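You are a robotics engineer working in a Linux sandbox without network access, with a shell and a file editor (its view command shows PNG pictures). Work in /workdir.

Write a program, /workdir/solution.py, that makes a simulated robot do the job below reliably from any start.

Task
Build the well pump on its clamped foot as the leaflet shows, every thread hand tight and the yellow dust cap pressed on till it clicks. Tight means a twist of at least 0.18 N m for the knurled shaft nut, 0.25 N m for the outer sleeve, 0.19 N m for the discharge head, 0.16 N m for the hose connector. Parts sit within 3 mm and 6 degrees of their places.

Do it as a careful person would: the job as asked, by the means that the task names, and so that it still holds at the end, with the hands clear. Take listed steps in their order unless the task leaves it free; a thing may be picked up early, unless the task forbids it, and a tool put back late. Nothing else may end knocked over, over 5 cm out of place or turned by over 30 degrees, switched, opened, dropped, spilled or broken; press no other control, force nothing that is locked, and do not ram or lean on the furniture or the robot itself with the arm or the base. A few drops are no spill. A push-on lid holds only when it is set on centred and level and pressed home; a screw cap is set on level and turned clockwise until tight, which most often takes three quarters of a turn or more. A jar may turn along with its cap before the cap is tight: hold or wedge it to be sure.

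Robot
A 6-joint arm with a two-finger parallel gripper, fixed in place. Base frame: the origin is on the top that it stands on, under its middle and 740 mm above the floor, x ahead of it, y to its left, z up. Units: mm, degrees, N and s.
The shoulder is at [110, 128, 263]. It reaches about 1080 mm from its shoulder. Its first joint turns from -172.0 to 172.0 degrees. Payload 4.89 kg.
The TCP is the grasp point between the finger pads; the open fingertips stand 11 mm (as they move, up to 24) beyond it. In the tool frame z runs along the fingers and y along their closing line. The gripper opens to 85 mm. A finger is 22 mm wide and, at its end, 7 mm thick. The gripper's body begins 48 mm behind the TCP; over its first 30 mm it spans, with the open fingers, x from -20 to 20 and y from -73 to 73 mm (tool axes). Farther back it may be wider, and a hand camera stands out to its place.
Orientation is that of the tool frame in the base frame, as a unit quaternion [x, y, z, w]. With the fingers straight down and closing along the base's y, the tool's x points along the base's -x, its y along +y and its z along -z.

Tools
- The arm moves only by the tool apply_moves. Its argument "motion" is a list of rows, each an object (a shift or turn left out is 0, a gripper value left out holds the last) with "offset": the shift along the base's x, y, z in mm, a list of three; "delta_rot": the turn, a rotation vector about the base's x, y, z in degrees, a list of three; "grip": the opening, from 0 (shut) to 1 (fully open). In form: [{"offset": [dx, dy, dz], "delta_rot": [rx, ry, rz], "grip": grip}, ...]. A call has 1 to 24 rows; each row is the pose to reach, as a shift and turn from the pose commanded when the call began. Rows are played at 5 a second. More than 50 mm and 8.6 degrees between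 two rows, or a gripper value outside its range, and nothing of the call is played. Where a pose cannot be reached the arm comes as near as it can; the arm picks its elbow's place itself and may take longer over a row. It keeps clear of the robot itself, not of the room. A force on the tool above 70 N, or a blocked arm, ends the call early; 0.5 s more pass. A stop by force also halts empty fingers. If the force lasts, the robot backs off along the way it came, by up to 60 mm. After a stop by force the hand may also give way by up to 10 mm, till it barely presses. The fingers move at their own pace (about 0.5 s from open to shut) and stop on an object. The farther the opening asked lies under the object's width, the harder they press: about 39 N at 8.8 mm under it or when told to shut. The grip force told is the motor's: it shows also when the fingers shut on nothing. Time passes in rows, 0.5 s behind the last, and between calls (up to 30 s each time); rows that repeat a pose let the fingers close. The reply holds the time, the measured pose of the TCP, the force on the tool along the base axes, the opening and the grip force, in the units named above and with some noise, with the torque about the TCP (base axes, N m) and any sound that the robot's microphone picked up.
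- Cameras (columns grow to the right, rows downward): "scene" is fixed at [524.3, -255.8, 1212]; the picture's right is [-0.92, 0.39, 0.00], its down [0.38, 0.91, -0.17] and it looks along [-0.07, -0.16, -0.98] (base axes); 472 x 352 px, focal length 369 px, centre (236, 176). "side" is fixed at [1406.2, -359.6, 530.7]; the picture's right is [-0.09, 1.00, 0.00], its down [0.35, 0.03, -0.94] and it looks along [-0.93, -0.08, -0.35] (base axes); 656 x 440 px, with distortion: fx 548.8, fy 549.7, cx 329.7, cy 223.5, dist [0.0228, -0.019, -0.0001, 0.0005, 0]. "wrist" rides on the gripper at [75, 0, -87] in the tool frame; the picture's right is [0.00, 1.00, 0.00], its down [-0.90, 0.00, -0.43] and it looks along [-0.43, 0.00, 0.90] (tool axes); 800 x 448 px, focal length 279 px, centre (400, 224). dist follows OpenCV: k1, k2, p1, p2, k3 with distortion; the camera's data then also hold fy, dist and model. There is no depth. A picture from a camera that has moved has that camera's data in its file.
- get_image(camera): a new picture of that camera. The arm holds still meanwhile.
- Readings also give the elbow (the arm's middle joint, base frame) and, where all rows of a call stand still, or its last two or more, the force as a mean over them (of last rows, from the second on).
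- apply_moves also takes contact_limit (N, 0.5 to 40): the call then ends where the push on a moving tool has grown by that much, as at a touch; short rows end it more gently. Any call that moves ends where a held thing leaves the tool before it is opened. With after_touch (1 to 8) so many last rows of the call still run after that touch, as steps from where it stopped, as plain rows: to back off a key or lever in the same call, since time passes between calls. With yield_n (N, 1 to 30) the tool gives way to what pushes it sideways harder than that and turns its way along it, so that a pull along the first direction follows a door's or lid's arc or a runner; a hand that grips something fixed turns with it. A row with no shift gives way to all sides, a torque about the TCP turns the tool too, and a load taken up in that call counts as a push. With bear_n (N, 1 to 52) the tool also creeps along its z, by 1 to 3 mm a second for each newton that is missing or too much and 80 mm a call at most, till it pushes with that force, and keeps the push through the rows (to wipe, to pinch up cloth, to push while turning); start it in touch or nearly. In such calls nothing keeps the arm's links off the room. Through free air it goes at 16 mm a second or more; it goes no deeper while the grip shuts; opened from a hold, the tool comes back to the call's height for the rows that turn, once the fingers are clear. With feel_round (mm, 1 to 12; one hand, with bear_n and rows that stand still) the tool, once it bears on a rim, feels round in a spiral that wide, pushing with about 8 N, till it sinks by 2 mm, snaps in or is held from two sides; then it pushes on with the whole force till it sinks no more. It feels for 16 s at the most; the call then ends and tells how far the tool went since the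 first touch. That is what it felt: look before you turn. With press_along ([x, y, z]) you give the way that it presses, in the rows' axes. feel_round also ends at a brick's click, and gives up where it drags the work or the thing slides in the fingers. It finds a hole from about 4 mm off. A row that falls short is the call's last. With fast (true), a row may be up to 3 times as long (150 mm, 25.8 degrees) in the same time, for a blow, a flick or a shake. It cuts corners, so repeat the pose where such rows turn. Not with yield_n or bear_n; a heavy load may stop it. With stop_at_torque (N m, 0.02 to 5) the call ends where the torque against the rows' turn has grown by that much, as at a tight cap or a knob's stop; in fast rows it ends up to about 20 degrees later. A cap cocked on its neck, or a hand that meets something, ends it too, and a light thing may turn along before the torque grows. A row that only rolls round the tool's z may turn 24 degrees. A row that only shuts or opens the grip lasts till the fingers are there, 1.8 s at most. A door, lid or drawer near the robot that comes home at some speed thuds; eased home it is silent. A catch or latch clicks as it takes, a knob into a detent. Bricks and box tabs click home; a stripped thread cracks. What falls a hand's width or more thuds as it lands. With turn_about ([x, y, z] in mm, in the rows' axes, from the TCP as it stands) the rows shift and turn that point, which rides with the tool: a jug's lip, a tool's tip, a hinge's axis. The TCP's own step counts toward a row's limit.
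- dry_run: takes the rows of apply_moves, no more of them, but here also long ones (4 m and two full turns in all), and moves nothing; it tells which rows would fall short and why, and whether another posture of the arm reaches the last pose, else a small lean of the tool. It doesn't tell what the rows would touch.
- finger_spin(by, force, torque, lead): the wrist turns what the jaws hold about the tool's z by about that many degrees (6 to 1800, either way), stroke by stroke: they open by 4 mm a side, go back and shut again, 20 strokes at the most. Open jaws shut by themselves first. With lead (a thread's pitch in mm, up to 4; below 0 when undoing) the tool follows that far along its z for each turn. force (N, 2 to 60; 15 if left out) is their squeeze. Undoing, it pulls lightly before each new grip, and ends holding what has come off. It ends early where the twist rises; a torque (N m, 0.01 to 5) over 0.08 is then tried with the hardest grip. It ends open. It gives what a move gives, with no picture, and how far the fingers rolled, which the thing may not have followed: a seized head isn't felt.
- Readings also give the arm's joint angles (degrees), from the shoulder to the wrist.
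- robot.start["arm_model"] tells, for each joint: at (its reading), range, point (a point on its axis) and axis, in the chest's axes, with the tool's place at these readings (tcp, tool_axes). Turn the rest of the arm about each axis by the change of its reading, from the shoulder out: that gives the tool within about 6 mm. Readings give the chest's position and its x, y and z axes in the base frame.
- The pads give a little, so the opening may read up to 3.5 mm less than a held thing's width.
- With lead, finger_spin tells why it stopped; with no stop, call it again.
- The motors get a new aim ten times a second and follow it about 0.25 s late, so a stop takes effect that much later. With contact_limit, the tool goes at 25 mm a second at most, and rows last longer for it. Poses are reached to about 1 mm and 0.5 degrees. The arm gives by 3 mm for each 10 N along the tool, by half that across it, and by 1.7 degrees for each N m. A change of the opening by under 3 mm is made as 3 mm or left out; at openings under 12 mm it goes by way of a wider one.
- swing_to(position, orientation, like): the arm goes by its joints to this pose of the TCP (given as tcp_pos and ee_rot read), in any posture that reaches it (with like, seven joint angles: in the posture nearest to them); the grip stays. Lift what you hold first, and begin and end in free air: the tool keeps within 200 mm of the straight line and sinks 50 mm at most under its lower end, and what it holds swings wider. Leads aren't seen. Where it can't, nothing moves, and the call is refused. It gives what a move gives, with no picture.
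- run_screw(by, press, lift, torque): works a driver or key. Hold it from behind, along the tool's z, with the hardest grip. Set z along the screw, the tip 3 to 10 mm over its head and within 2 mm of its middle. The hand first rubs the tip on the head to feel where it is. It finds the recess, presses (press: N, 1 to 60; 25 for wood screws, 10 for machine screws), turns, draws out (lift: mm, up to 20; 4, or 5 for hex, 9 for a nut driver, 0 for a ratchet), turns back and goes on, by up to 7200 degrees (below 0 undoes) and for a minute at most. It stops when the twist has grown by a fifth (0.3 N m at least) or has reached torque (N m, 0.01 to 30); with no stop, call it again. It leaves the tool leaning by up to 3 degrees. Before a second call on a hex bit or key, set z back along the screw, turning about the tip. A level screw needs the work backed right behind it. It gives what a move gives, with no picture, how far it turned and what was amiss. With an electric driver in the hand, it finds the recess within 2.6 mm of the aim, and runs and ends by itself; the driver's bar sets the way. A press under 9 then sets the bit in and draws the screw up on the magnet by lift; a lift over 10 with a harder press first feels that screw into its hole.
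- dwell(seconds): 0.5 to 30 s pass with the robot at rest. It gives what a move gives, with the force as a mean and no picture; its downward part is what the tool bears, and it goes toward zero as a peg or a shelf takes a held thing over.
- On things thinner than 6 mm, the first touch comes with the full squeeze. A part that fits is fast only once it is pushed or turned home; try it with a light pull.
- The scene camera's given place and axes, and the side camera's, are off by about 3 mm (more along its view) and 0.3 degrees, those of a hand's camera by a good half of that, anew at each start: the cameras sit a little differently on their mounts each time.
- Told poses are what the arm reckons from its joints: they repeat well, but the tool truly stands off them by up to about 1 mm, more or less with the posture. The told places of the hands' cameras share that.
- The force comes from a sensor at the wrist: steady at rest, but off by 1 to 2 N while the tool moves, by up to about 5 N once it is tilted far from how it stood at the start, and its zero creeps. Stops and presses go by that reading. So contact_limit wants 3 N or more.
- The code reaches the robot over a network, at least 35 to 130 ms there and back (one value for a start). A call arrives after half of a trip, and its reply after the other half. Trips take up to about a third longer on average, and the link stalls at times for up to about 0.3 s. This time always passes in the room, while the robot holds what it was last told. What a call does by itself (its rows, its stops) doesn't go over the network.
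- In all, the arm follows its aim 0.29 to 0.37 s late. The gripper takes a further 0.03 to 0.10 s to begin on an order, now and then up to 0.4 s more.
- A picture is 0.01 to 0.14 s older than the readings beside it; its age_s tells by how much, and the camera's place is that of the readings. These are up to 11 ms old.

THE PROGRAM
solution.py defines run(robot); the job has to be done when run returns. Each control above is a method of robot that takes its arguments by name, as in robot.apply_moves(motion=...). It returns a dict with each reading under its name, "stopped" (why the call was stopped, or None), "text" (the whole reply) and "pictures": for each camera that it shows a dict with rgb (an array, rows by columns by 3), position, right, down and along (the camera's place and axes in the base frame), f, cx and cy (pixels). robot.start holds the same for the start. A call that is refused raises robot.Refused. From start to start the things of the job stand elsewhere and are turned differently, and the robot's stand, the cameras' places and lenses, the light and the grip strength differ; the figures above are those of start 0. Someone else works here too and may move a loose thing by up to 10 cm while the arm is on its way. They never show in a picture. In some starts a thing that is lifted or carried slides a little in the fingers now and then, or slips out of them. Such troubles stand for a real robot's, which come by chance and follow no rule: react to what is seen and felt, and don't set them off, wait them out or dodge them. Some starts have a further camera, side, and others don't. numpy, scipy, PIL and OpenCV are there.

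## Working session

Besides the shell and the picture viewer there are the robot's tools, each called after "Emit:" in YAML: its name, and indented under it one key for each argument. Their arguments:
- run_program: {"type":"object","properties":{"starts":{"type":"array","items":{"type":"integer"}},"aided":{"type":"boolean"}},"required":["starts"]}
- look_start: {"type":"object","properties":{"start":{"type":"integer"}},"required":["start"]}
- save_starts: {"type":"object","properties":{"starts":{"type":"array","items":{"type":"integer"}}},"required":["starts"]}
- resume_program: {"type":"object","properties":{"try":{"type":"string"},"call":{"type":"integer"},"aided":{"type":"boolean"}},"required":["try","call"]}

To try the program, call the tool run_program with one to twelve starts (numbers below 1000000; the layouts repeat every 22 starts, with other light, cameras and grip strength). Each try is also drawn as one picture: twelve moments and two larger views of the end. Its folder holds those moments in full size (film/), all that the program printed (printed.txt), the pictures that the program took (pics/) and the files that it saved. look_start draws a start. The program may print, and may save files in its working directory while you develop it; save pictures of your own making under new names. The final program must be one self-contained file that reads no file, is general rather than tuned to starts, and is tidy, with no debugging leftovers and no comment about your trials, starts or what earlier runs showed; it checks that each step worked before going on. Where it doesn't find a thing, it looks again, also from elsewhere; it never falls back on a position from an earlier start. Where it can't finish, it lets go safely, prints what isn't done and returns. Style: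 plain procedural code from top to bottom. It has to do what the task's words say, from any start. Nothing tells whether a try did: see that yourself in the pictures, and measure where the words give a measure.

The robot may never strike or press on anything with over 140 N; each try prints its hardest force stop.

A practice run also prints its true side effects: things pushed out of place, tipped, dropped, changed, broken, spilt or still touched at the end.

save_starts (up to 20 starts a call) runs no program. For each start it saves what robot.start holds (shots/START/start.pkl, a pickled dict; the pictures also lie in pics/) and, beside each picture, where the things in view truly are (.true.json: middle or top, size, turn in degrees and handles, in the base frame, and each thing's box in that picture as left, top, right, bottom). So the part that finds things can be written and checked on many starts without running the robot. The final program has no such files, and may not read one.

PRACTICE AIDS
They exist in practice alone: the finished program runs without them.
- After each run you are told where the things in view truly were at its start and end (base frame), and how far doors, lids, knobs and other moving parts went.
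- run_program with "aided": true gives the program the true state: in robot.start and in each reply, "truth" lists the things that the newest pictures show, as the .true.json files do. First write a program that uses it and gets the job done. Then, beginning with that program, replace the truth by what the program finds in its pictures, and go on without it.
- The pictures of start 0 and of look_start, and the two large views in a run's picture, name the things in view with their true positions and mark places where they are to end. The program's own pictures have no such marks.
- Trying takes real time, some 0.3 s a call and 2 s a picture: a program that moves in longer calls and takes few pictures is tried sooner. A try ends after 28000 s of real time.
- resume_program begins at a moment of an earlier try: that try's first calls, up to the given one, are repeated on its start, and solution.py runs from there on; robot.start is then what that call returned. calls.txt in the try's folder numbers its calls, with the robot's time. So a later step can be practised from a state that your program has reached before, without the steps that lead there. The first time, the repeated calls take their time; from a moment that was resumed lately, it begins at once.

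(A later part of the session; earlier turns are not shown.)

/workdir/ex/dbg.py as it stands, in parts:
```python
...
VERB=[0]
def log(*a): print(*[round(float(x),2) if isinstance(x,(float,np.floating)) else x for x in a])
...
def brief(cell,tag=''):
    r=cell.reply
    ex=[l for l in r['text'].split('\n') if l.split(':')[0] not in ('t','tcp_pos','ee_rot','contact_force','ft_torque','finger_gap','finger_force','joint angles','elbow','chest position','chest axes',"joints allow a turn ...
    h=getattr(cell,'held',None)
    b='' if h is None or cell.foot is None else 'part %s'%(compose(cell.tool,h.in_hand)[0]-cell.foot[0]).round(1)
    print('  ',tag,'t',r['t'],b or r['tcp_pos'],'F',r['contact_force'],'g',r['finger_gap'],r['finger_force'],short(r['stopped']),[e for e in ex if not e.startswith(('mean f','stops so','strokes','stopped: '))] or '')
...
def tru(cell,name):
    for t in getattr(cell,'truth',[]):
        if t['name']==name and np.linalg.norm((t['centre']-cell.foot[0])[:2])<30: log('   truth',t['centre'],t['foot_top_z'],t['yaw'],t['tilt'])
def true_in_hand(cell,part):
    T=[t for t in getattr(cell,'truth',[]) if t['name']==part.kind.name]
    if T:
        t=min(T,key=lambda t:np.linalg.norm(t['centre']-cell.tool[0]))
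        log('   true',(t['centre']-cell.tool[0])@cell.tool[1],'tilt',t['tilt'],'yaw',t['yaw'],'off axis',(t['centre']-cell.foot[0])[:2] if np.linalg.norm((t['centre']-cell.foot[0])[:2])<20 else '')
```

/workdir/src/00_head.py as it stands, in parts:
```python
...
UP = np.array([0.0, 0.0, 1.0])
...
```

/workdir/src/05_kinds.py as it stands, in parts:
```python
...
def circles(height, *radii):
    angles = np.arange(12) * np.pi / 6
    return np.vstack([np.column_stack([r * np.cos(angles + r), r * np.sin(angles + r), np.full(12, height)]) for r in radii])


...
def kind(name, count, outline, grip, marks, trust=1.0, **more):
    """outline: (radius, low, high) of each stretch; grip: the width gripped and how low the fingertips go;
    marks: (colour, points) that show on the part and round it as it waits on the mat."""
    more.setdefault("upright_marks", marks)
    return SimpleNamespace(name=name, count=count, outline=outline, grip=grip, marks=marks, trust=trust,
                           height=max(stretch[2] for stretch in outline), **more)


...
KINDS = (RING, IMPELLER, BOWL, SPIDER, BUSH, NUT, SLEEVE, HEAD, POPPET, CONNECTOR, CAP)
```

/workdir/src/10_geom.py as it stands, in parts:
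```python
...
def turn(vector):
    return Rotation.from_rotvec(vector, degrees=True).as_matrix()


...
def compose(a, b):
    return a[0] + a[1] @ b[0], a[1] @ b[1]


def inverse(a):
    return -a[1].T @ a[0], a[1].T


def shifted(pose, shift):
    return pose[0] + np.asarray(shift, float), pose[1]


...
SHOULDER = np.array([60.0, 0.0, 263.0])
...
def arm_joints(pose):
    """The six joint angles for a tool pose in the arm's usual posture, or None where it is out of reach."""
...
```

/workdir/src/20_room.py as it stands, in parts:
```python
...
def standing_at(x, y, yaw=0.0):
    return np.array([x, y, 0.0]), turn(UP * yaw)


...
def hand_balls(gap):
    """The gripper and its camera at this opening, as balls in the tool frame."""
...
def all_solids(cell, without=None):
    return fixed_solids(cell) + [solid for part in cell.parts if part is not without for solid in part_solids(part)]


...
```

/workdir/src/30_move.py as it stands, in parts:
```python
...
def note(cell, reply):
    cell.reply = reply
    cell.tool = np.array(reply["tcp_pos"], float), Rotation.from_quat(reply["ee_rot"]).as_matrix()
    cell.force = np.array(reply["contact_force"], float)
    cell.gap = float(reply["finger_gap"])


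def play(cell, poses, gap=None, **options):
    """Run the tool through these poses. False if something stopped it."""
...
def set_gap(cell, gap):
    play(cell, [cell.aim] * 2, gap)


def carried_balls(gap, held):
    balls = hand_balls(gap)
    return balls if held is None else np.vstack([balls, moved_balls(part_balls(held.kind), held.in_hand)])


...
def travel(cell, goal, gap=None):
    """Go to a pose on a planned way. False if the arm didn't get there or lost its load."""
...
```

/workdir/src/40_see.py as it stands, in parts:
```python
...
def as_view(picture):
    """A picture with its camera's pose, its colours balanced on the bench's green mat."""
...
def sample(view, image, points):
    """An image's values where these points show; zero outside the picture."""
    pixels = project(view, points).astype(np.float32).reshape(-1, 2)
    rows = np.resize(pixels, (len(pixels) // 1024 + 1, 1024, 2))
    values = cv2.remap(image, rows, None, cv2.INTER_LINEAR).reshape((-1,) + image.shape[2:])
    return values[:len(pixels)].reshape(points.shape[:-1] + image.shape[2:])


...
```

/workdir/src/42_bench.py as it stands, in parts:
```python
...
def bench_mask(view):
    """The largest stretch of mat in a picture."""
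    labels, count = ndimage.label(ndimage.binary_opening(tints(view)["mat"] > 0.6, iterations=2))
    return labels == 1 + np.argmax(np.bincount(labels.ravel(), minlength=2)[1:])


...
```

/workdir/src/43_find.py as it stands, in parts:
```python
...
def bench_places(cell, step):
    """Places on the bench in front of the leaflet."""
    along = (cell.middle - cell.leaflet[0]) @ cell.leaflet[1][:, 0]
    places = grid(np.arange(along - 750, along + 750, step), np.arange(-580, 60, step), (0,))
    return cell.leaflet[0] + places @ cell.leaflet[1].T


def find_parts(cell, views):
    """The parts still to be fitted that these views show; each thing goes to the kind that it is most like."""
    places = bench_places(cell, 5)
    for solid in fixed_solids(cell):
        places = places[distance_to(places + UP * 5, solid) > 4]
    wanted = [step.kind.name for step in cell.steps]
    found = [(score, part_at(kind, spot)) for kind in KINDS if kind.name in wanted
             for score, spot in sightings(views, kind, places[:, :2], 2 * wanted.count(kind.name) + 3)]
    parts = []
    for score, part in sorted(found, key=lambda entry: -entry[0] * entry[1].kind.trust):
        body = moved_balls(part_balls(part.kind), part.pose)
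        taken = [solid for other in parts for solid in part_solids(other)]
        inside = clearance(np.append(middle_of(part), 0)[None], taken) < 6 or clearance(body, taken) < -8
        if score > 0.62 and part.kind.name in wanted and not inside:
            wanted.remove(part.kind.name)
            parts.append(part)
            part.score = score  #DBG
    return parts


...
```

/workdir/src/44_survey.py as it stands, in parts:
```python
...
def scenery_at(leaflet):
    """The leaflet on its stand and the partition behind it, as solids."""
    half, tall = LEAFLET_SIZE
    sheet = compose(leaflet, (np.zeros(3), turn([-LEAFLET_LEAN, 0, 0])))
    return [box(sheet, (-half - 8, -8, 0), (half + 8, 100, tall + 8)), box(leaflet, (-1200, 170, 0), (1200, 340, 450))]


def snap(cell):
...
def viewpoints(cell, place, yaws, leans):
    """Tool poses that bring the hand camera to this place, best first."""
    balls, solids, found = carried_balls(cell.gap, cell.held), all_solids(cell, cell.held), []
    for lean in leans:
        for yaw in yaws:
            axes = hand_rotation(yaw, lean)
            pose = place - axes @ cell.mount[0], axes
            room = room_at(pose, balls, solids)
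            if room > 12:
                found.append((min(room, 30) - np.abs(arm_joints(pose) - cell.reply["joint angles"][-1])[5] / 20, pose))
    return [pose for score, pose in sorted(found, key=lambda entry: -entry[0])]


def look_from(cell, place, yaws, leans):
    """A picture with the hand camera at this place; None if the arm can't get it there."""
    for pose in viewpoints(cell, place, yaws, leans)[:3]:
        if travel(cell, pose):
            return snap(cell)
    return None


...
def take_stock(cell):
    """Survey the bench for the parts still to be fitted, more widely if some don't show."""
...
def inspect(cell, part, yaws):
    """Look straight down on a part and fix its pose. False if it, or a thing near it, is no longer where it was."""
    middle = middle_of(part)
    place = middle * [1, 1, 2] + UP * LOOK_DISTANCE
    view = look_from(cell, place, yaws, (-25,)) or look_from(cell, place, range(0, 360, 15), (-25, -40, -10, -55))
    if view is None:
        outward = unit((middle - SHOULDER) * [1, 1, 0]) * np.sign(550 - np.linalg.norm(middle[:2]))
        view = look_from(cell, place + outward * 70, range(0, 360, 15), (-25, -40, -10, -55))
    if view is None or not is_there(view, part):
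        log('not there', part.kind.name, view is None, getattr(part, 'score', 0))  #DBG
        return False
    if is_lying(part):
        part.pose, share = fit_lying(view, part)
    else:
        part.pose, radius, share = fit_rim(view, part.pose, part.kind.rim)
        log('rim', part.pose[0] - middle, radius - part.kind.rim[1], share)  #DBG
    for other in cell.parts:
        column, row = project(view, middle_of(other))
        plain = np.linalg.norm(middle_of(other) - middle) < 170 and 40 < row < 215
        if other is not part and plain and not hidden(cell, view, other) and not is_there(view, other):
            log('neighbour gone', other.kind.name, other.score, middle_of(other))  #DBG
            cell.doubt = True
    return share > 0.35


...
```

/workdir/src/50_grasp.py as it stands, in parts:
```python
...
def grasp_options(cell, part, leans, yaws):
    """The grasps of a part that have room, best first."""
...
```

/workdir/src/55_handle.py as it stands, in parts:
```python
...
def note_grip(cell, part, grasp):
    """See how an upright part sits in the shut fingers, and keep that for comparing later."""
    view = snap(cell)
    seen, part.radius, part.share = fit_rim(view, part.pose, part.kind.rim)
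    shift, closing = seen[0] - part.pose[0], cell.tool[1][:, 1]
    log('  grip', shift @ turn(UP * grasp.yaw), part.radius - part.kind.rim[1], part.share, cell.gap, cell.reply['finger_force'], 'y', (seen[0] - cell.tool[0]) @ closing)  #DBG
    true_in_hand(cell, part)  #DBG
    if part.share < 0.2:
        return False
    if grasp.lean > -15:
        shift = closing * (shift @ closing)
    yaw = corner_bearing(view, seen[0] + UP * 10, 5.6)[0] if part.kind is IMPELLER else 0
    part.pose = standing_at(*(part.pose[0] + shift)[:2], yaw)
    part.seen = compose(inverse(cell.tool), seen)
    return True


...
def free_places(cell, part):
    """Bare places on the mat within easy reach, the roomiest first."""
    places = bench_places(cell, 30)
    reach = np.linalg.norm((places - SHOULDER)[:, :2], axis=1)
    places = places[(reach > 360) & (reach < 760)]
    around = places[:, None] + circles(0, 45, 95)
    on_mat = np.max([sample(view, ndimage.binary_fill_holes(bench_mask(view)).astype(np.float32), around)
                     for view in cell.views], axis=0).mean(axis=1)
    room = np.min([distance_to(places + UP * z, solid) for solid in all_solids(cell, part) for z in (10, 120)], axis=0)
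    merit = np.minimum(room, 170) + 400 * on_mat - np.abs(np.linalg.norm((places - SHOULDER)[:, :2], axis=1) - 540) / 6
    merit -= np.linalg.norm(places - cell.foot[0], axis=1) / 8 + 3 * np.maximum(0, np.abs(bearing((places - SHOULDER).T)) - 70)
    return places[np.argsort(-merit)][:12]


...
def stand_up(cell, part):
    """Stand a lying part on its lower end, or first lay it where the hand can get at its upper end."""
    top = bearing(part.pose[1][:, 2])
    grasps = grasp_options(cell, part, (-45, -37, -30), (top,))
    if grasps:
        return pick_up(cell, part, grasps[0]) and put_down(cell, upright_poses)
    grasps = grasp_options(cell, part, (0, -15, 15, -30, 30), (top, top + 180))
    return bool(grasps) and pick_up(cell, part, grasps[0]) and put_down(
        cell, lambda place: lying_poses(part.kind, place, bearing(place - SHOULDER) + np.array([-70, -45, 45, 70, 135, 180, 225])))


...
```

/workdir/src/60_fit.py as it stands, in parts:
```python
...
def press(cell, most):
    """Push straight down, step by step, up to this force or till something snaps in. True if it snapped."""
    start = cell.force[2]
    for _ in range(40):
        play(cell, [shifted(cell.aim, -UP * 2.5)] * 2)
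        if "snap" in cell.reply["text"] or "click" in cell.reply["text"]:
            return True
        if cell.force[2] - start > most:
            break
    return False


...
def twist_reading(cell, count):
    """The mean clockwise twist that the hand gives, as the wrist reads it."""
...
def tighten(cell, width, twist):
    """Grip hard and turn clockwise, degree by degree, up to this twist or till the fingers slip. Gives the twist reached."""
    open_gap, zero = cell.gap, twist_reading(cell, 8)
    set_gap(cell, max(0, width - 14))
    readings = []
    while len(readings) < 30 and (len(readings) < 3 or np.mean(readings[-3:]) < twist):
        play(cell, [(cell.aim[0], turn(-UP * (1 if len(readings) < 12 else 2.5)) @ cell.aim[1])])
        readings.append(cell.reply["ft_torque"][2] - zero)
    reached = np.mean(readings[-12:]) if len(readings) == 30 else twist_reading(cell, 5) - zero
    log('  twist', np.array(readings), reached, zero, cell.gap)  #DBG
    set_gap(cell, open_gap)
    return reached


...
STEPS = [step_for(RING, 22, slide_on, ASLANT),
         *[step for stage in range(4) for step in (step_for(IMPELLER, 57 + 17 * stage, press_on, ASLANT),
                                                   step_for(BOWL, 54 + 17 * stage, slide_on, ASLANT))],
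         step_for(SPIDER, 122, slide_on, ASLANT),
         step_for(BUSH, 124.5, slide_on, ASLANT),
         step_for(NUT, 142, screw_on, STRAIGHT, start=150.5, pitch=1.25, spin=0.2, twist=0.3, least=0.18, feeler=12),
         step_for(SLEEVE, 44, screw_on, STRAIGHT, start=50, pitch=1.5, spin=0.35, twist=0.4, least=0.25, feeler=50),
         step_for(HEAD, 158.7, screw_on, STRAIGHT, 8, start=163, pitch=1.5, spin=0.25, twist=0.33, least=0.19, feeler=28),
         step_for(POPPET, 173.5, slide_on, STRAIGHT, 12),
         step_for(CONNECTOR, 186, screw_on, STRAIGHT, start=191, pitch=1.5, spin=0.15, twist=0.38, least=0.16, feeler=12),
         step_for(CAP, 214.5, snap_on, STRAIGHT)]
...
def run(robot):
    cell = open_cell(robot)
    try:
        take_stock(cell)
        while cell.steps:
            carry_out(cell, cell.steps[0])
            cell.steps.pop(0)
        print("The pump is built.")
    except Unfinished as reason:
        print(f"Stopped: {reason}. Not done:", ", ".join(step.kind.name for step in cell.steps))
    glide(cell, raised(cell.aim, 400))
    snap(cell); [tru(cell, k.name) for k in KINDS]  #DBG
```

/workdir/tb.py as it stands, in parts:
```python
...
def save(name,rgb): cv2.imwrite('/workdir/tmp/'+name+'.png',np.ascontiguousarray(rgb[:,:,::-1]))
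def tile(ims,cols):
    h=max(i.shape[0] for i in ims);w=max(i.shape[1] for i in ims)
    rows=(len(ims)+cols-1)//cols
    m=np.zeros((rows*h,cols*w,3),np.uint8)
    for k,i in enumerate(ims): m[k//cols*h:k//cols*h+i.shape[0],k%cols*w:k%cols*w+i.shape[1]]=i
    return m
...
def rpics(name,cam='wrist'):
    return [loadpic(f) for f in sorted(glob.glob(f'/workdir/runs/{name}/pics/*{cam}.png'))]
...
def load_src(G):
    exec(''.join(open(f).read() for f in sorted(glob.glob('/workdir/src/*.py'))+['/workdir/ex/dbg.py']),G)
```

```bash
cd /workdir && python3 - <<'E'
def sub(f,a,b):
    s=open(f).read(); assert a in s,(f,a); open(f,'w').write(s.replace(a,b,1))
sub('src/60_fit.py','play(cell, [shifted(cell.aim, -UP * 2.5)] * 2)','play(cell, [shifted(cell.aim, -UP * np.clip((most + start - cell.force[2]) / 15, 0.8, 2.5))])\n        brief(cell, "press") if VERB[0] else 0  #DBG')
sub('src/60_fit.py','np.mean(readings[-12:]) if len(readings) == 30 else twist_reading(cell, 5) - zero','np.mean(readings[-12:] if len(readings) == 30 else readings[-3:])')
sub('src/60_fit.py','            cell.steps.pop(0)\n','            cell.steps.pop(0)\n            save_state(cell)  #DBG\n')
sub('src/60_fit.py','    cell = open_cell(robot)\n    try:\n        take_stock(cell)\n','    cell = open_cell(robot)\n    try:\n        if not cell.parts:  #DBG\n         take_stock(cell)\n')
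open('ex/dbg.py','a').write('''def save_state(cell):
    import pickle
    d={k:v for k,v in vars(cell).items() if k not in('robot','steps','reply')}
    d['left']=len(cell.steps)
    d['views']=[SimpleNamespace(**{k:(v.astype(np.float16) if k=='rgb' else v) for k,v in vars(w).items() if k!='tints'}) for w in cell.views] if 0 else []
    pickle.dump(d,open('state%02d.pkl'%(17-len(cell.steps)),'wb'))
    log('== DONE',17-len(cell.steps),'t',cell.reply['t'])
def load_state(robot,path):
    import pickle
    d=pickle.load(open(path,'rb')); cell=SimpleNamespace(**d,robot=robot,steps=STEPS[17-d['left']:])
    for p in cell.parts: p.kind=[k for k in KINDS if k.name==p.kind.name][0]
    note(cell,robot.start)
    return cell
''')
E
./mk <<'E'
def open_cell(robot):
    cell = SimpleNamespace(robot=robot, held=None, foot=standing_at(290.11,-430.5,134), parts=[], steps=STEPS[12:], doubt=False,
                           pump=[(36, 0, 22), (26, 0, 55), (5.8, 0, 137), (4, 0, 152)],
                           camera_error=(np.array([-.48,1.89,.25]), turn([-.08,-.02,.09])))
    note(cell, robot.start); cell.aim=cell.tool
    for step in STEPS[:12]: cell.pump += [(radius, low + step.seat, high + step.seat) for radius, low, high in step.kind.outline]
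    cell.mount=compose(inverse(cell.tool), as_view(robot.get_image(camera='wrist')['pictures']['wrist']).told)
    cell.middle=np.array([400,-480,10.]); cell.leaflet=standing_at(340.72,-762.88,132.75); cell.scenery=scenery_at(cell.leaflet)
    set_gap(cell,85)
    return cell
E
grep -n "views" src/*.py | grep "cell.views"
```

```text
src/44_survey.py:99:        cell.views, cell.parts = views, find_parts(cell, views)
src/55_handle.py:85:                     for view in cell.views], axis=0).mean(axis=1)
```

Emit:
resume_program:
  try: "027_start3"
  call: 332
  aided: true

```text
start 3: the program ran to its end; ended at 1322 s after 249 calls; force stops 1, the hardest at 70 N; side effects: none; picture: runs/028_start3/film.png
truly, at the start (base frame, mm): strainer ring middle [556.0, -651.0, 11.0], turned 57.0 degrees; stage impeller middle [479.0, -524.0, 5.0], turned 86.0 degrees; diffuser bowl middle [534.0, -447.0, 10.0], turned -149.0 degrees; stage impeller middle [658.0, -642.0, 5.0], turned 24.0 degrees; diffuser bowl middle [279.0, -564.0, 10.0], turned 179.0 degrees; stage impeller middle [393.0, -484.0, 5.0], turned 24.0 degrees; diffuser bowl middle [632.0, -518.0, 10.0], turned -176.0 degrees; stage impeller middle [495.0, -774.0, 5.0], turned -70.0 degrees; diffuser bowl middle [656.0, -800.0, 10.0], turned -162.0 degrees; bearing spider middle [440.0, -361.0, 6.0], turned -71.0 degrees; shaft bush middle [585.0, -569.0, 9.0], turned -117.0 degrees; valve poppet middle [127.0, -344.0, 17.0], turned -20.0 degrees; knurled shaft nut middle [352.0, -394.0, 5.0], turned 55.0 degrees; outer sleeve middle [304.0, -254.0, 30.0], turned 158.0 degrees; discharge head middle [187.0, -392.0, 18.0], turned -48.0 degrees; hose connector middle [216.0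, -314.0, 16.0], turned -44.0 degrees
truly, at the end (base frame, mm): strainer ring middle [290.0, -432.0, 33.0], turned 71.0 degrees; stage impeller middle [290.0, -432.0, 79.0], turned 75.0 degrees; diffuser bowl middle [290.0, -432.0, 81.0], turned -165.0 degrees; stage impeller middle [290.0, -431.0, 113.0], turned 74.0 degrees; diffuser bowl middle [290.0, -432.0, 64.0], turned 178.0 degrees; stage impeller middle [290.0, -431.0, 62.0], turned 12.0 degrees; diffuser bowl middle [290.0, -432.0, 98.0], turned -147.0 degrees; stage impeller middle [290.0, -432.0, 96.0], turned -165.0 degrees; diffuser bowl middle [291.0, -431.0, 115.0], turned -43.0 degrees; bearing spider middle [290.0, -431.0, 128.0], turned -87.0 degrees; shaft bush middle [290.0, -431.0, 134.0], turned -132.0 degrees; valve poppet middle [290.0, -431.0, 190.0], turned 4.0 degrees; knurled shaft nut middle [290.0, -431.0, 147.0], turned 72.0 degrees; outer sleeve middle [290.0, -431.0, 106.0], turned 106.0 degrees; discharge head middle [290.0, -431.0, 176.0], turned -34.0 degrees; hose connector middle [290.0, -431.0, 208.0], turned -5.0 degrees
63.69 -45 19.9
PUT [ 537.79 -475.19    0.  ] 25.77
   {'contact_limit': 5} t 1133.0 part [248.  -45.1   0.8] F [0.2, 1.3, 2.2] g 20.8 41.8 TOUCH 
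rim [ -0.25   0.44 -21.5 ] -0.23 0.99
PICK hose connector [ 537.54 -474.75    0.  ] 300 0 19.91
  grip [-2.04  0.    0.  ] -0.41 1.0 20.8 41.3 y 0.24
   true [-1.32 -0.04 23.7 ] tilt 0 yaw 15.0 off axis 
  in hand [-0.25 -0.06  0.  ] 0.09 1.0 1.0 0.0
   true [-0.61 -0.19 23.6 ] tilt 0 yaw -1.0 off axis [-0.11 -0.5 ]
   {'contact_limit': 6} t 1159.1 part [  0.1   0.1 191.4] F [0.3, 1.2, 0.8] g 20.8 41.2 TOUCH 
   spin t 1210.0 [290.3, -431.0, 232.9] F [0.0, 0.9, 0.1] g 31.5 0.2  ['fingers rolled: 720.0']
   spin t 1245.2 [290.3, -431.7, 231.8] F [-0.4, 1.3, 1.1] g 31.5 0.1 the twist at the wrist rose to the torque asked for ['fingers rolled: 331.0']
  flats 11.69 2.8
   truth [290.0, -431.0, 208.0] [186.0, 229.0] 11.0 0
  twist [0.22 0.22 0.24 0.24 0.25 0.27 0.3  0.28 0.29 0.3  0.28 0.27 0.35 0.33 1.05] 0.58 -0.02 32.3
   {'contact_limit': 4} t 1285.6 [290.6, -431.0, 253.1] F [0.1, 1.1, 2.1] g 11.5 0.0 TOUCH 
  top 0.4
== DONE 16 t 1286.7
rim [-0.26  1.65 -8.5 ] 0.09 0.9
PICK dust cap [ 413.78 -271.34    0.  ] 300 0 19.87
  grip [-1.17 -0.12  0.  ] -0.85 0.54 26.9 42.2 y 0.14
  in hand [ 1.12 -0.17 -0.  ] 0.65 0.49 0.54 0.0
   {'contact_limit': 6} t 1307.7 part [  0.4   0.2 216.3] F [-0.4, 1.3, 2.1] g 26.9 41.5 TOUCH 
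   {'contact_limit': 4} t 1313.3 [289.9, -430.6, 257.0] F [0.7, 1.3, 2.8] g 0.0 32.0 TOUCH 
  top 1.8
    t 1317.7 [289.7, -431.0, 256.0] F [-1.3, 7.1, 27.3] g 0.0 31.7  ['heard: snap']
  pressed True 0.8 [-1.3  7.1 27.3]
== DONE 17 t 1318.7
The pump is built.
   truth [290.0, -432.0, 33.0] [22.0, 44.0] 71.0 0
   truth [290.0, -432.0, 79.0] [74.0, 85.0] 75.0 0
   truth [290.0, -431.0, 113.0] [108.0, 119.0] 74.0 0
   truth [290.0, -431.0, 62.0] [57.0, 68.0] 12.0 0
   truth [290.0, -432.0, 96.0] [91.0, 101.0] -165.0 0
   truth [290.0, -432.0, 81.0] [71.0, 91.0] -165.0 0
   truth [290.0, -432.0, 64.0] [54.0, 74.0] 178.0 0
   truth [290.0, -432.0, 98.0] [88.0, 108.0] -147.0 0
   truth [291.0, -431.0, 115.0] [105.0, 125.0] -43.0 0
   truth [290.0, -431.0, 128.0] [122.0, 134.0] -87.0 0
   truth [290.0, -431.0, 134.0] [125.0, 142.0] -132.0 0
   truth [290.0, -431.0, 147.0] [142.0, 152.0] 72.0 0
   truth [290.0, -431.0, 106.0] [44.0, 168.0] 106.0 0
   truth [290.0, -431.0, 176.0] [159.0, 194.0] -34.0 0
   truth [290.0, -431.0, 190.0] [174.0, 207.0] 4.0 0
   truth [290.0, -431.0, 208.0] [186.0, 229.0] -5.0 0
```

```bash
cd /workdir; ./pr 28 170 | head -60
```

```text
5 hea 0.98/2 sle 0.96/1 pop 0.95/3 cap 0.89/-1 con 1.00/2
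band 0.74 0.12
PICK outer sleeve [ 360.78 -277.46   29.5 ] 336.48 0 18.84
PUT [ 537.79 -475.19    0.  ] 26.21
   {'contact_limit': 5} t 725.0 part [291.4 -89.   29.3] F [-0.4, 2.3, -0.5] g 58.0 41.3 TOUCH 
band 0.01 0.0
PICK outer sleeve [ 574.23 -501.84   29.5 ] 140.08 -45 15.92
PUT [ 537.79 -475.19    0.  ] 26.76
   {'contact_limit': 5} t 755.6 part [247.6 -44.6  17.5] F [0.2, 1.8, -0.6] g 57.5 42.4 TOUCH 
rim [ -0.5    0.25 -62.  ] -0.51 0.76
PICK outer sleeve [ 537.29 -474.93    0.  ] 300 0 19.91
  grip [-3.17 -0.09  0.  ] -0.77 0.78 57.5 42.1 y 0.37
   true [ 0.5  -0.76 53.4 ] tilt 0 yaw 125.0 off axis 
  in hand [-0.14 -0.05 -0.  ] 0.13 0.92 0.78 0.0
   true [ 0.49 -0.42 53.6 ] tilt 0 yaw 109.0 off axis [-1.11  0.5 ]
   {'contact_limit': 6} t 785.9 part [ 0.3 -1.  49.7] F [0.4, 1.0, -1.9] g 57.5 41.9 TOUCH 
   spin t 840.2 [290.2, -431.3, 162.7] F [-0.1, 1.4, -0.3] g 72.5 0.1  ['fingers rolled: 720.0']
   spin t 891.9 [290.3, -430.6, 160.7] F [0.1, 1.4, 0.0] g 72.5 0.0  ['fingers rolled: 720.0']
   spin t 904.6 [290.0, -430.7, 159.7] F [0.5, 0.7, 0.1] g 72.5 0.1 the twist at the wrist rose to the torque asked for ['fingers rolled: 0.0']
  twist [-0.05  0.62  0.55  0.62] 0.6 -0.02 57.5
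   {'contact_limit': 4} t 925.6 [289.9, -430.9, 188.4] F [0.5, 1.2, 1.0] g 50.4 0.3 TOUCH 
  top -0.59
== DONE 13 t 926.7
rim [  0.09   1.21 -17.5 ] -0.08 0.56
PICK discharge head [ 188.3  -392.05    0.  ] 270 0 8.57
  grip [-2.3  -0.04  0.  ] 0.2 0.78 42.8 41.8 y 0.23
   true [-0.03 -0.11 22.1 ] tilt 0 yaw -48.0 off axis 
  in hand [-0.24 -0.04 -0.  ] 0.05 0.79 0.78 0.0
   true [-0.2  -0.68 22.2 ] tilt 0 yaw -34.0 off axis [-1.11 -0.5 ]
   {'contact_limit': 8} t 946.5 part [  0.1  -0.7 163.3] F [0.3, 0.2, -2.7] g 42.8 41.5 TOUCH 
   spin t 1002.3 [290.3, -431.8, 200.1] F [0.5, 0.7, 0.1] g 64.0 0.0  ['fingers rolled: 720.0']
   spin t 1039.8 [290.2, -431.2, 198.6] F [0.1, 0.5, 0.2] g 64.0 0.0 the twist at the wrist rose to the torque asked for ['fingers rolled: 331.0']
  twist [0.31 0.33 0.34 0.33] 0.33 -0.01 42.8
   {'contact_limit': 4} t 1061.1 [290.1, -430.7, 217.4] F [-0.1, 0.9, 1.4] g 27.9 0.0 TOUCH 
  top 0.0
== DONE 14 t 1062.2
rim [ -0.78   0.19 -16.5 ] 0.29 1.0
PICK valve poppet [ 127.44 -343.41    0.  ] 260 0 17.84
  grip [-2.8 -0.1  0. ] -0.27 0.53 11.5 42.1 y -0.26
   true [-0.61 -0.49 28.6 ] tilt 0 yaw -20.0 off axis 
  in hand [-0.46  0.47  0.  ] 0.06 0.5 0.53 0.0
   true [-0.9  -0.36 29.3 ] tilt 0 yaw 8.0 off axis [-0.11 -0.5 ]
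== DONE 15 t 1087.7
PICK hose connector [ 231.32 -298.08   16.  ] -132.62 -30 11.78
PUT [ 537.79 -475.19    0.  ] 0.74
PUT [ 492.07 -558.31    0.  ] 0.74
PUT [ 470.04 -578.67    0.  ] 0.74
PUT [ 514.1  -537.95    0.  ] 0.74
PUT [ 448.01 -599.04    0.  ] 0.74
PUT [ 536.13 -517.58    0.  ] 0.74
PUT [ 558.16 -497.22    0.  ] 0.74
PUT [ 515.76 -495.55    0.  ] 0.74
PUT [ 517.43 -453.16    0.  ] 0.74
PUT [ 490.4 -600.7    0. ] 0.74
PUT [ 512.43 -580.34    0.  ] 0.74
PUT [ 468.37 -621.07    0.  ] 0.74
RETRY
PUT [ 537.79 -475.19    0.  ] 26.83
   {'contact_limit': 5} t 1110.7 part [237.3 -26.1  15.9] F [0.1, 0.6, -0.2] g 20.8 41.6 TOUCH 
PICK hose connector [ 529.31 -456.39   16.  ] -63.69 -45 19.9
```

View /workdir/runs/028_start3/film.png

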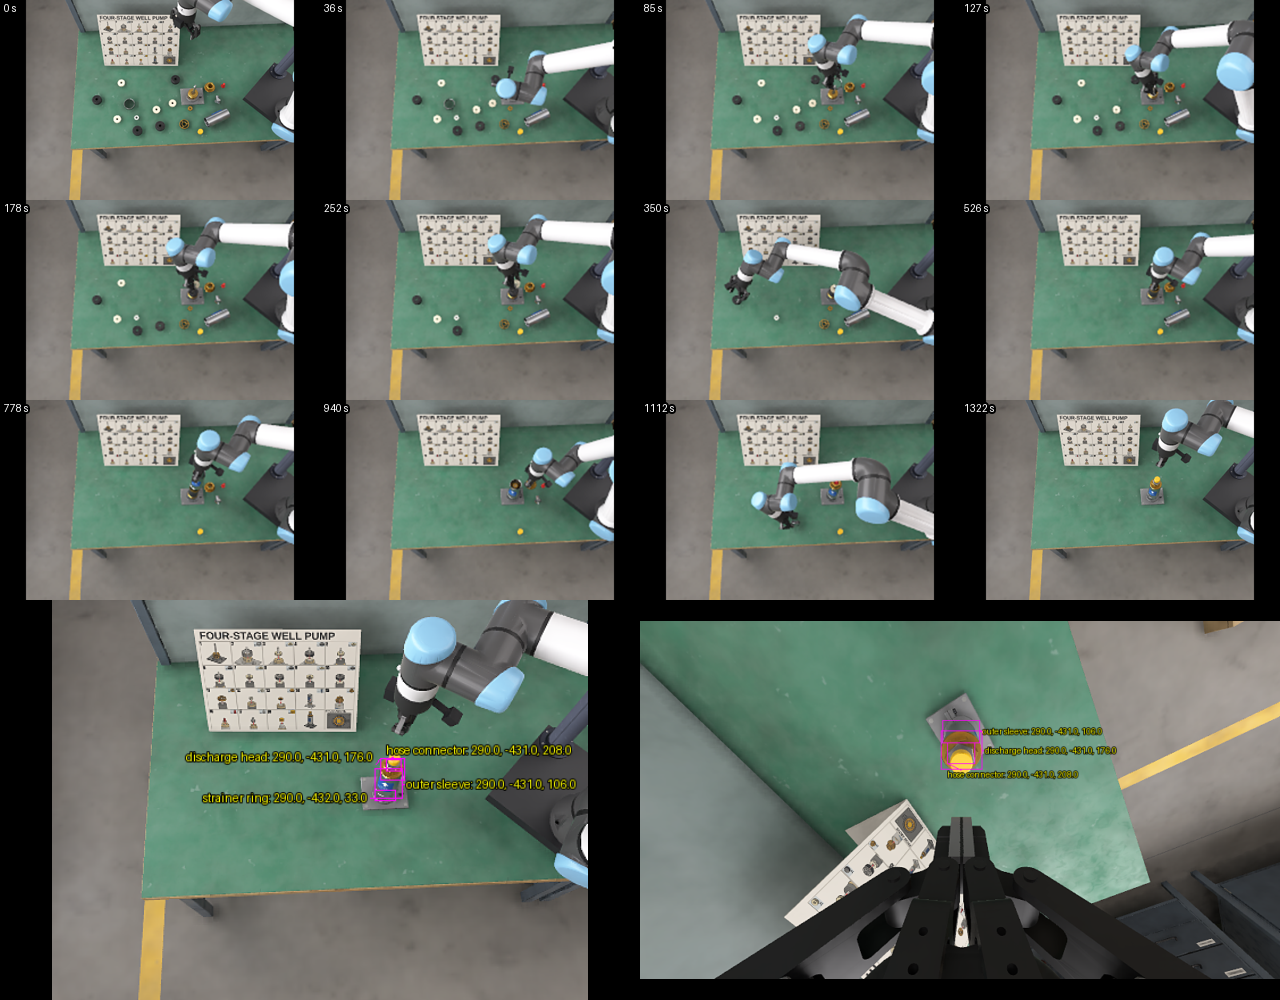

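```bash
cd /workdir && ls runs/028_start3/pics | head -40 | tr '\n' ' '; cat > tmp/a.py <<'E'
from tb import *
P=rpics('028_start3')
print(len(P))
for i,p in enumerate(P): print(i,p['position'].round(0),end='; ')
E
PYTHONPATH=. python3 tmp/a.py
```

```text
379_wrist.json 379_wrist.png 384_wrist.json 384_wrist.png 387_wrist.json 387_wrist.png 390_wrist.json 390_wrist.png 393_wrist.json 393_wrist.png 397_wrist.json 397_wrist.png 400_wrist.json 400_wrist.png 403_wrist.json 403_wrist.png 414_wrist.json 414_wrist.png 429_wrist.json 429_wrist.png 434_wrist.json 434_wrist.png 440_wrist.json 440_wrist.png 473_wrist.json 473_wrist.png 478_wrist.json 478_wrist.png 484_wrist.json 484_wrist.png 515_wrist.json 515_wrist.png 520_wrist.json 520_wrist.png 525_wrist.json 525_wrist.png 531_wrist.json 531_wrist.png 544_wrist.json 544_wrist.png Traceback (most recent call last):
  File "/workdir/tmp/a.py", line 1, in <module>
    from tb import *
  File "/workdir/tb.py", line 1, in <module>
    import json,pickle,numpy as np,cv2,glob,os
ModuleNotFoundError: No module named 'cv2'
```

```bash
cd /workdir && cat > tmp/a.py <<'E'
from tb import *
P=rpics('028_start3')
for i,p in enumerate(P): print(i,p['position'].round(0),end='; ')
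save('a',tile([P[7]['rgb'],P[8]['rgb']],1))
E
python3 tmp/a.py
```

```text
0 [ 280. -354.  486.]; 1 [ 106. -302.  449.]; 2 [ 261. -159.  450.]; 3 [ 485. -401.  451.]; 4 [ 330. -544.  450.]; 5 [ 497. -725.  449.]; 6 [ 653. -583.  450.]; 7 [ 304. -252.  294.]; 8 [ 539. -475.  292.]; 9 [ 538. -476.  359.]; 10 [ 499. -410.  201.]; 11 [ 271. -357.  358.]; 12 [ 188. -394.  270.]; 13 [ 188. -316.  126.]; 14 [ 272. -357.  298.]; 15 [ 128. -344.  267.]; 16 [ 140. -268.  131.]; 17 [ 265. -358.  330.]; 18 [ 215. -315.  266.]; 19 [ 538. -476.  267.]; 20 [ 538. -476.  278.]; 21 [ 499. -409.  131.]; 22 [ 271. -357.  342.]; 23 [ 290. -431.  389.]; 24 [ 413. -273.  252.]; 25 [ 376. -206.  113.]; 26 [ 271. -357.  347.]; 27 [ 271. -357.  485.]; 
```

View /workdir/tmp/a.png

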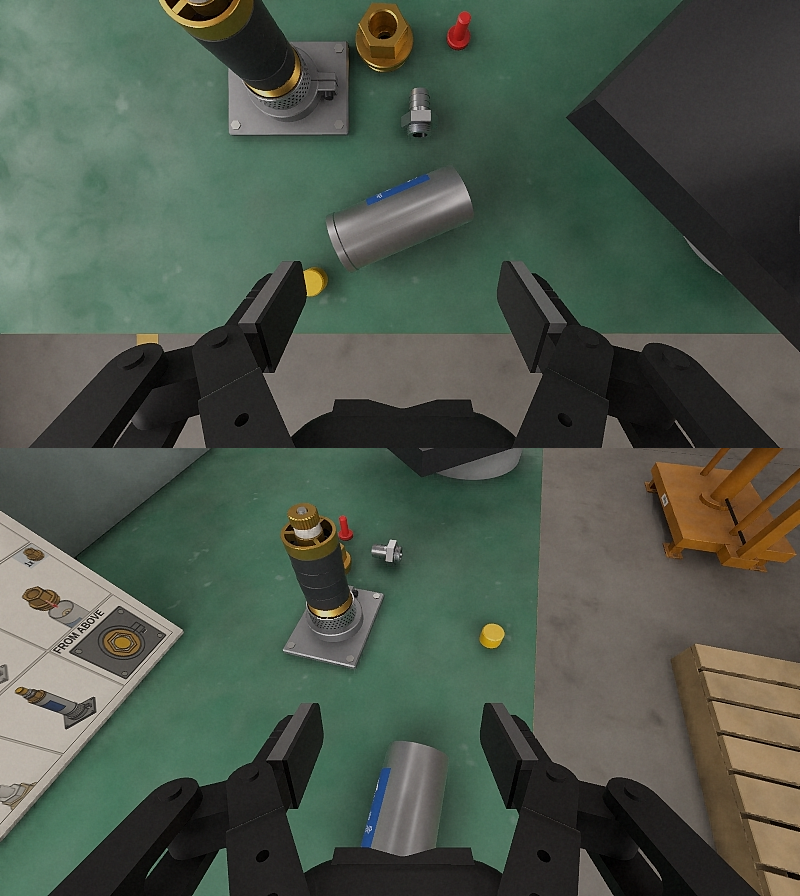

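```bash
cd /workdir && python3 - <<'E'
def sub(f,a,b):
    s=open(f).read(); assert a in s,(f,a); open(f,'w').write(s.replace(a,b,1))
sub('src/44_survey.py','''    balls, solids, found = carried_balls(cell.gap, cell.held), all_solids(cell, cell.held), []''','''    balls, solids, found = hand_balls(85), all_solids(cell), []''')
sub('src/44_survey.py','''                found.append((min(room, 30) - np.abs(arm_joints(pose) - cell.reply["joint angles"][-1])[5] / 20, pose))''',
'''                roll = abs(arm_joints(pose)[5] - cell.reply["joint angles"][-1])
                found.append((min(room, 30) - roll / 20 - abs(lean - leans[0]), pose))''')
sub('src/44_survey.py','''[:3]:
        if travel(cell, pose):''','''[:12:2]:
        if travel(cell, pose, 85):''')
s=open('src/44_survey.py').read().replace('(-25, -40, -10, -55)','(-25, -10, -35, 5)'); open('src/44_survey.py','w').write(s)
sub('src/55_handle.py','grasps = grasp_options(cell, part, (-45, -37, -30), (top,))','grasps = grasp_options(cell, part, (-45, -52, -39), (top,))')
sub('src/60_fit.py','''    while len(readings) < 30 and (len(readings) < 3 or np.mean(readings[-3:]) < twist):
        play(cell, [(cell.aim[0], turn(-UP * (1 if len(readings) < 12 else 2.5)) @ cell.aim[1])])
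        readings.append(cell.reply["ft_torque"][2] - zero)
    reached = np.mean(readings[-12:] if len(readings) == 30 else readings[-3:])
''','''    while len(readings) < 40 and sum(readings[-3:]) < 3 * twist and max(readings, default=0) < twist + 0.2:
        play(cell, [(cell.aim[0], turn(-UP * 1.2) @ cell.aim[1])])
        readings.append(cell.reply["ft_torque"][2] - zero)
    reached = np.mean(readings[-15:]) if len(readings) == 40 else max(np.mean(readings[-3:]), readings[-1] - 0.15)
''')
sub('src/60_fit.py','spin=0.15, twist=0.38','spin=0.15, twist=0.29')
sub('src/60_fit.py','spin=0.2, twist=0.3,','spin=0.2, twist=0.27,')
sub('src/60_fit.py','spin=0.25, twist=0.33','spin=0.25, twist=0.3')
sub('src/55_handle.py',"    true_in_hand(cell, part)  #DBG\n    return True  #DBG","    true_in_hand(cell, part, view, 'over')  #DBG\n    return True  #DBG")
sub('src/55_handle.py',"    true_in_hand(cell, part)  #DBG\n    if part.share","    true_in_hand(cell, part, view, 'grip')  #DBG\n    if part.share")
sub('ex/dbg.py','''def true_in_hand(cell,part):
    T=[t for t in getattr(cell,'truth',[]) if t['name']==part.kind.name]
''','''def true_in_hand(cell,part,view,tag):
    import pickle
    T=[t for t in getattr(cell,'truth',[]) if t['name']==part.kind.name]
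    pickle.dump(dict(tag=tag,name=part.kind.name,tool=cell.tool,told=view.told,camera=view.camera,pose=part.pose,in_hand=getattr(part,'in_hand',None),truth=T,t=cell.reply['t'],gap=cell.gap),open('inhand.pkl','ab'))
''')
sub('ex/dbg.py',"    d['views']=[SimpleNamespace(**{k:(v.astype(np.float16) if k=='rgb' else v) for k,v in vars(w).items() if k!='tints'}) for w in cell.views] if 0 else []\n","")
# keep bare places instead of the views
sub('src/44_survey.py',"        cell.views, cell.parts = views, find_parts(cell, views)\n","        cell.parts, cell.mat = find_parts(cell, views), mat_places(cell, views)\n")
sub('src/55_handle.py','''    places = bench_places(cell, 30)
    reach = np.linalg.norm((places - SHOULDER)[:, :2], axis=1)
    places = places[(reach > 360) & (reach < 760)]
    around = places[:, None] + circles(0, 45, 95)
    on_mat = np.max([sample(view, ndimage.binary_fill_holes(bench_mask(view)).astype(np.float32), around)
                     for view in cell.views], axis=0).mean(axis=1)
''','''    places, on_mat = cell.mat
''')
sub('src/43_find.py','''def find_parts(''','''def mat_places(cell, views):
    """Places within easy reach, and how much of what lies round each is mat."""
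    places = bench_places(cell, 30)
    reach = np.linalg.norm((places - SHOULDER)[:, :2], axis=1)
    places = places[(reach > 360) & (reach < 760)]
    around = places[:, None] + circles(0, 45, 95)
    shares = [sample(view, ndimage.binary_fill_holes(bench_mask(view)).astype(np.float32), around) for view in views]
    return places, np.max(shares, axis=0).mean(axis=1)


def find_parts(''')
sub('src/60_fit.py',"    snap(cell); [tru(cell, k.name) for k in KINDS]  #DBG\n","")
E
./mk </dev/null; python3 -c "import solution"
```

```text
(no output)
```

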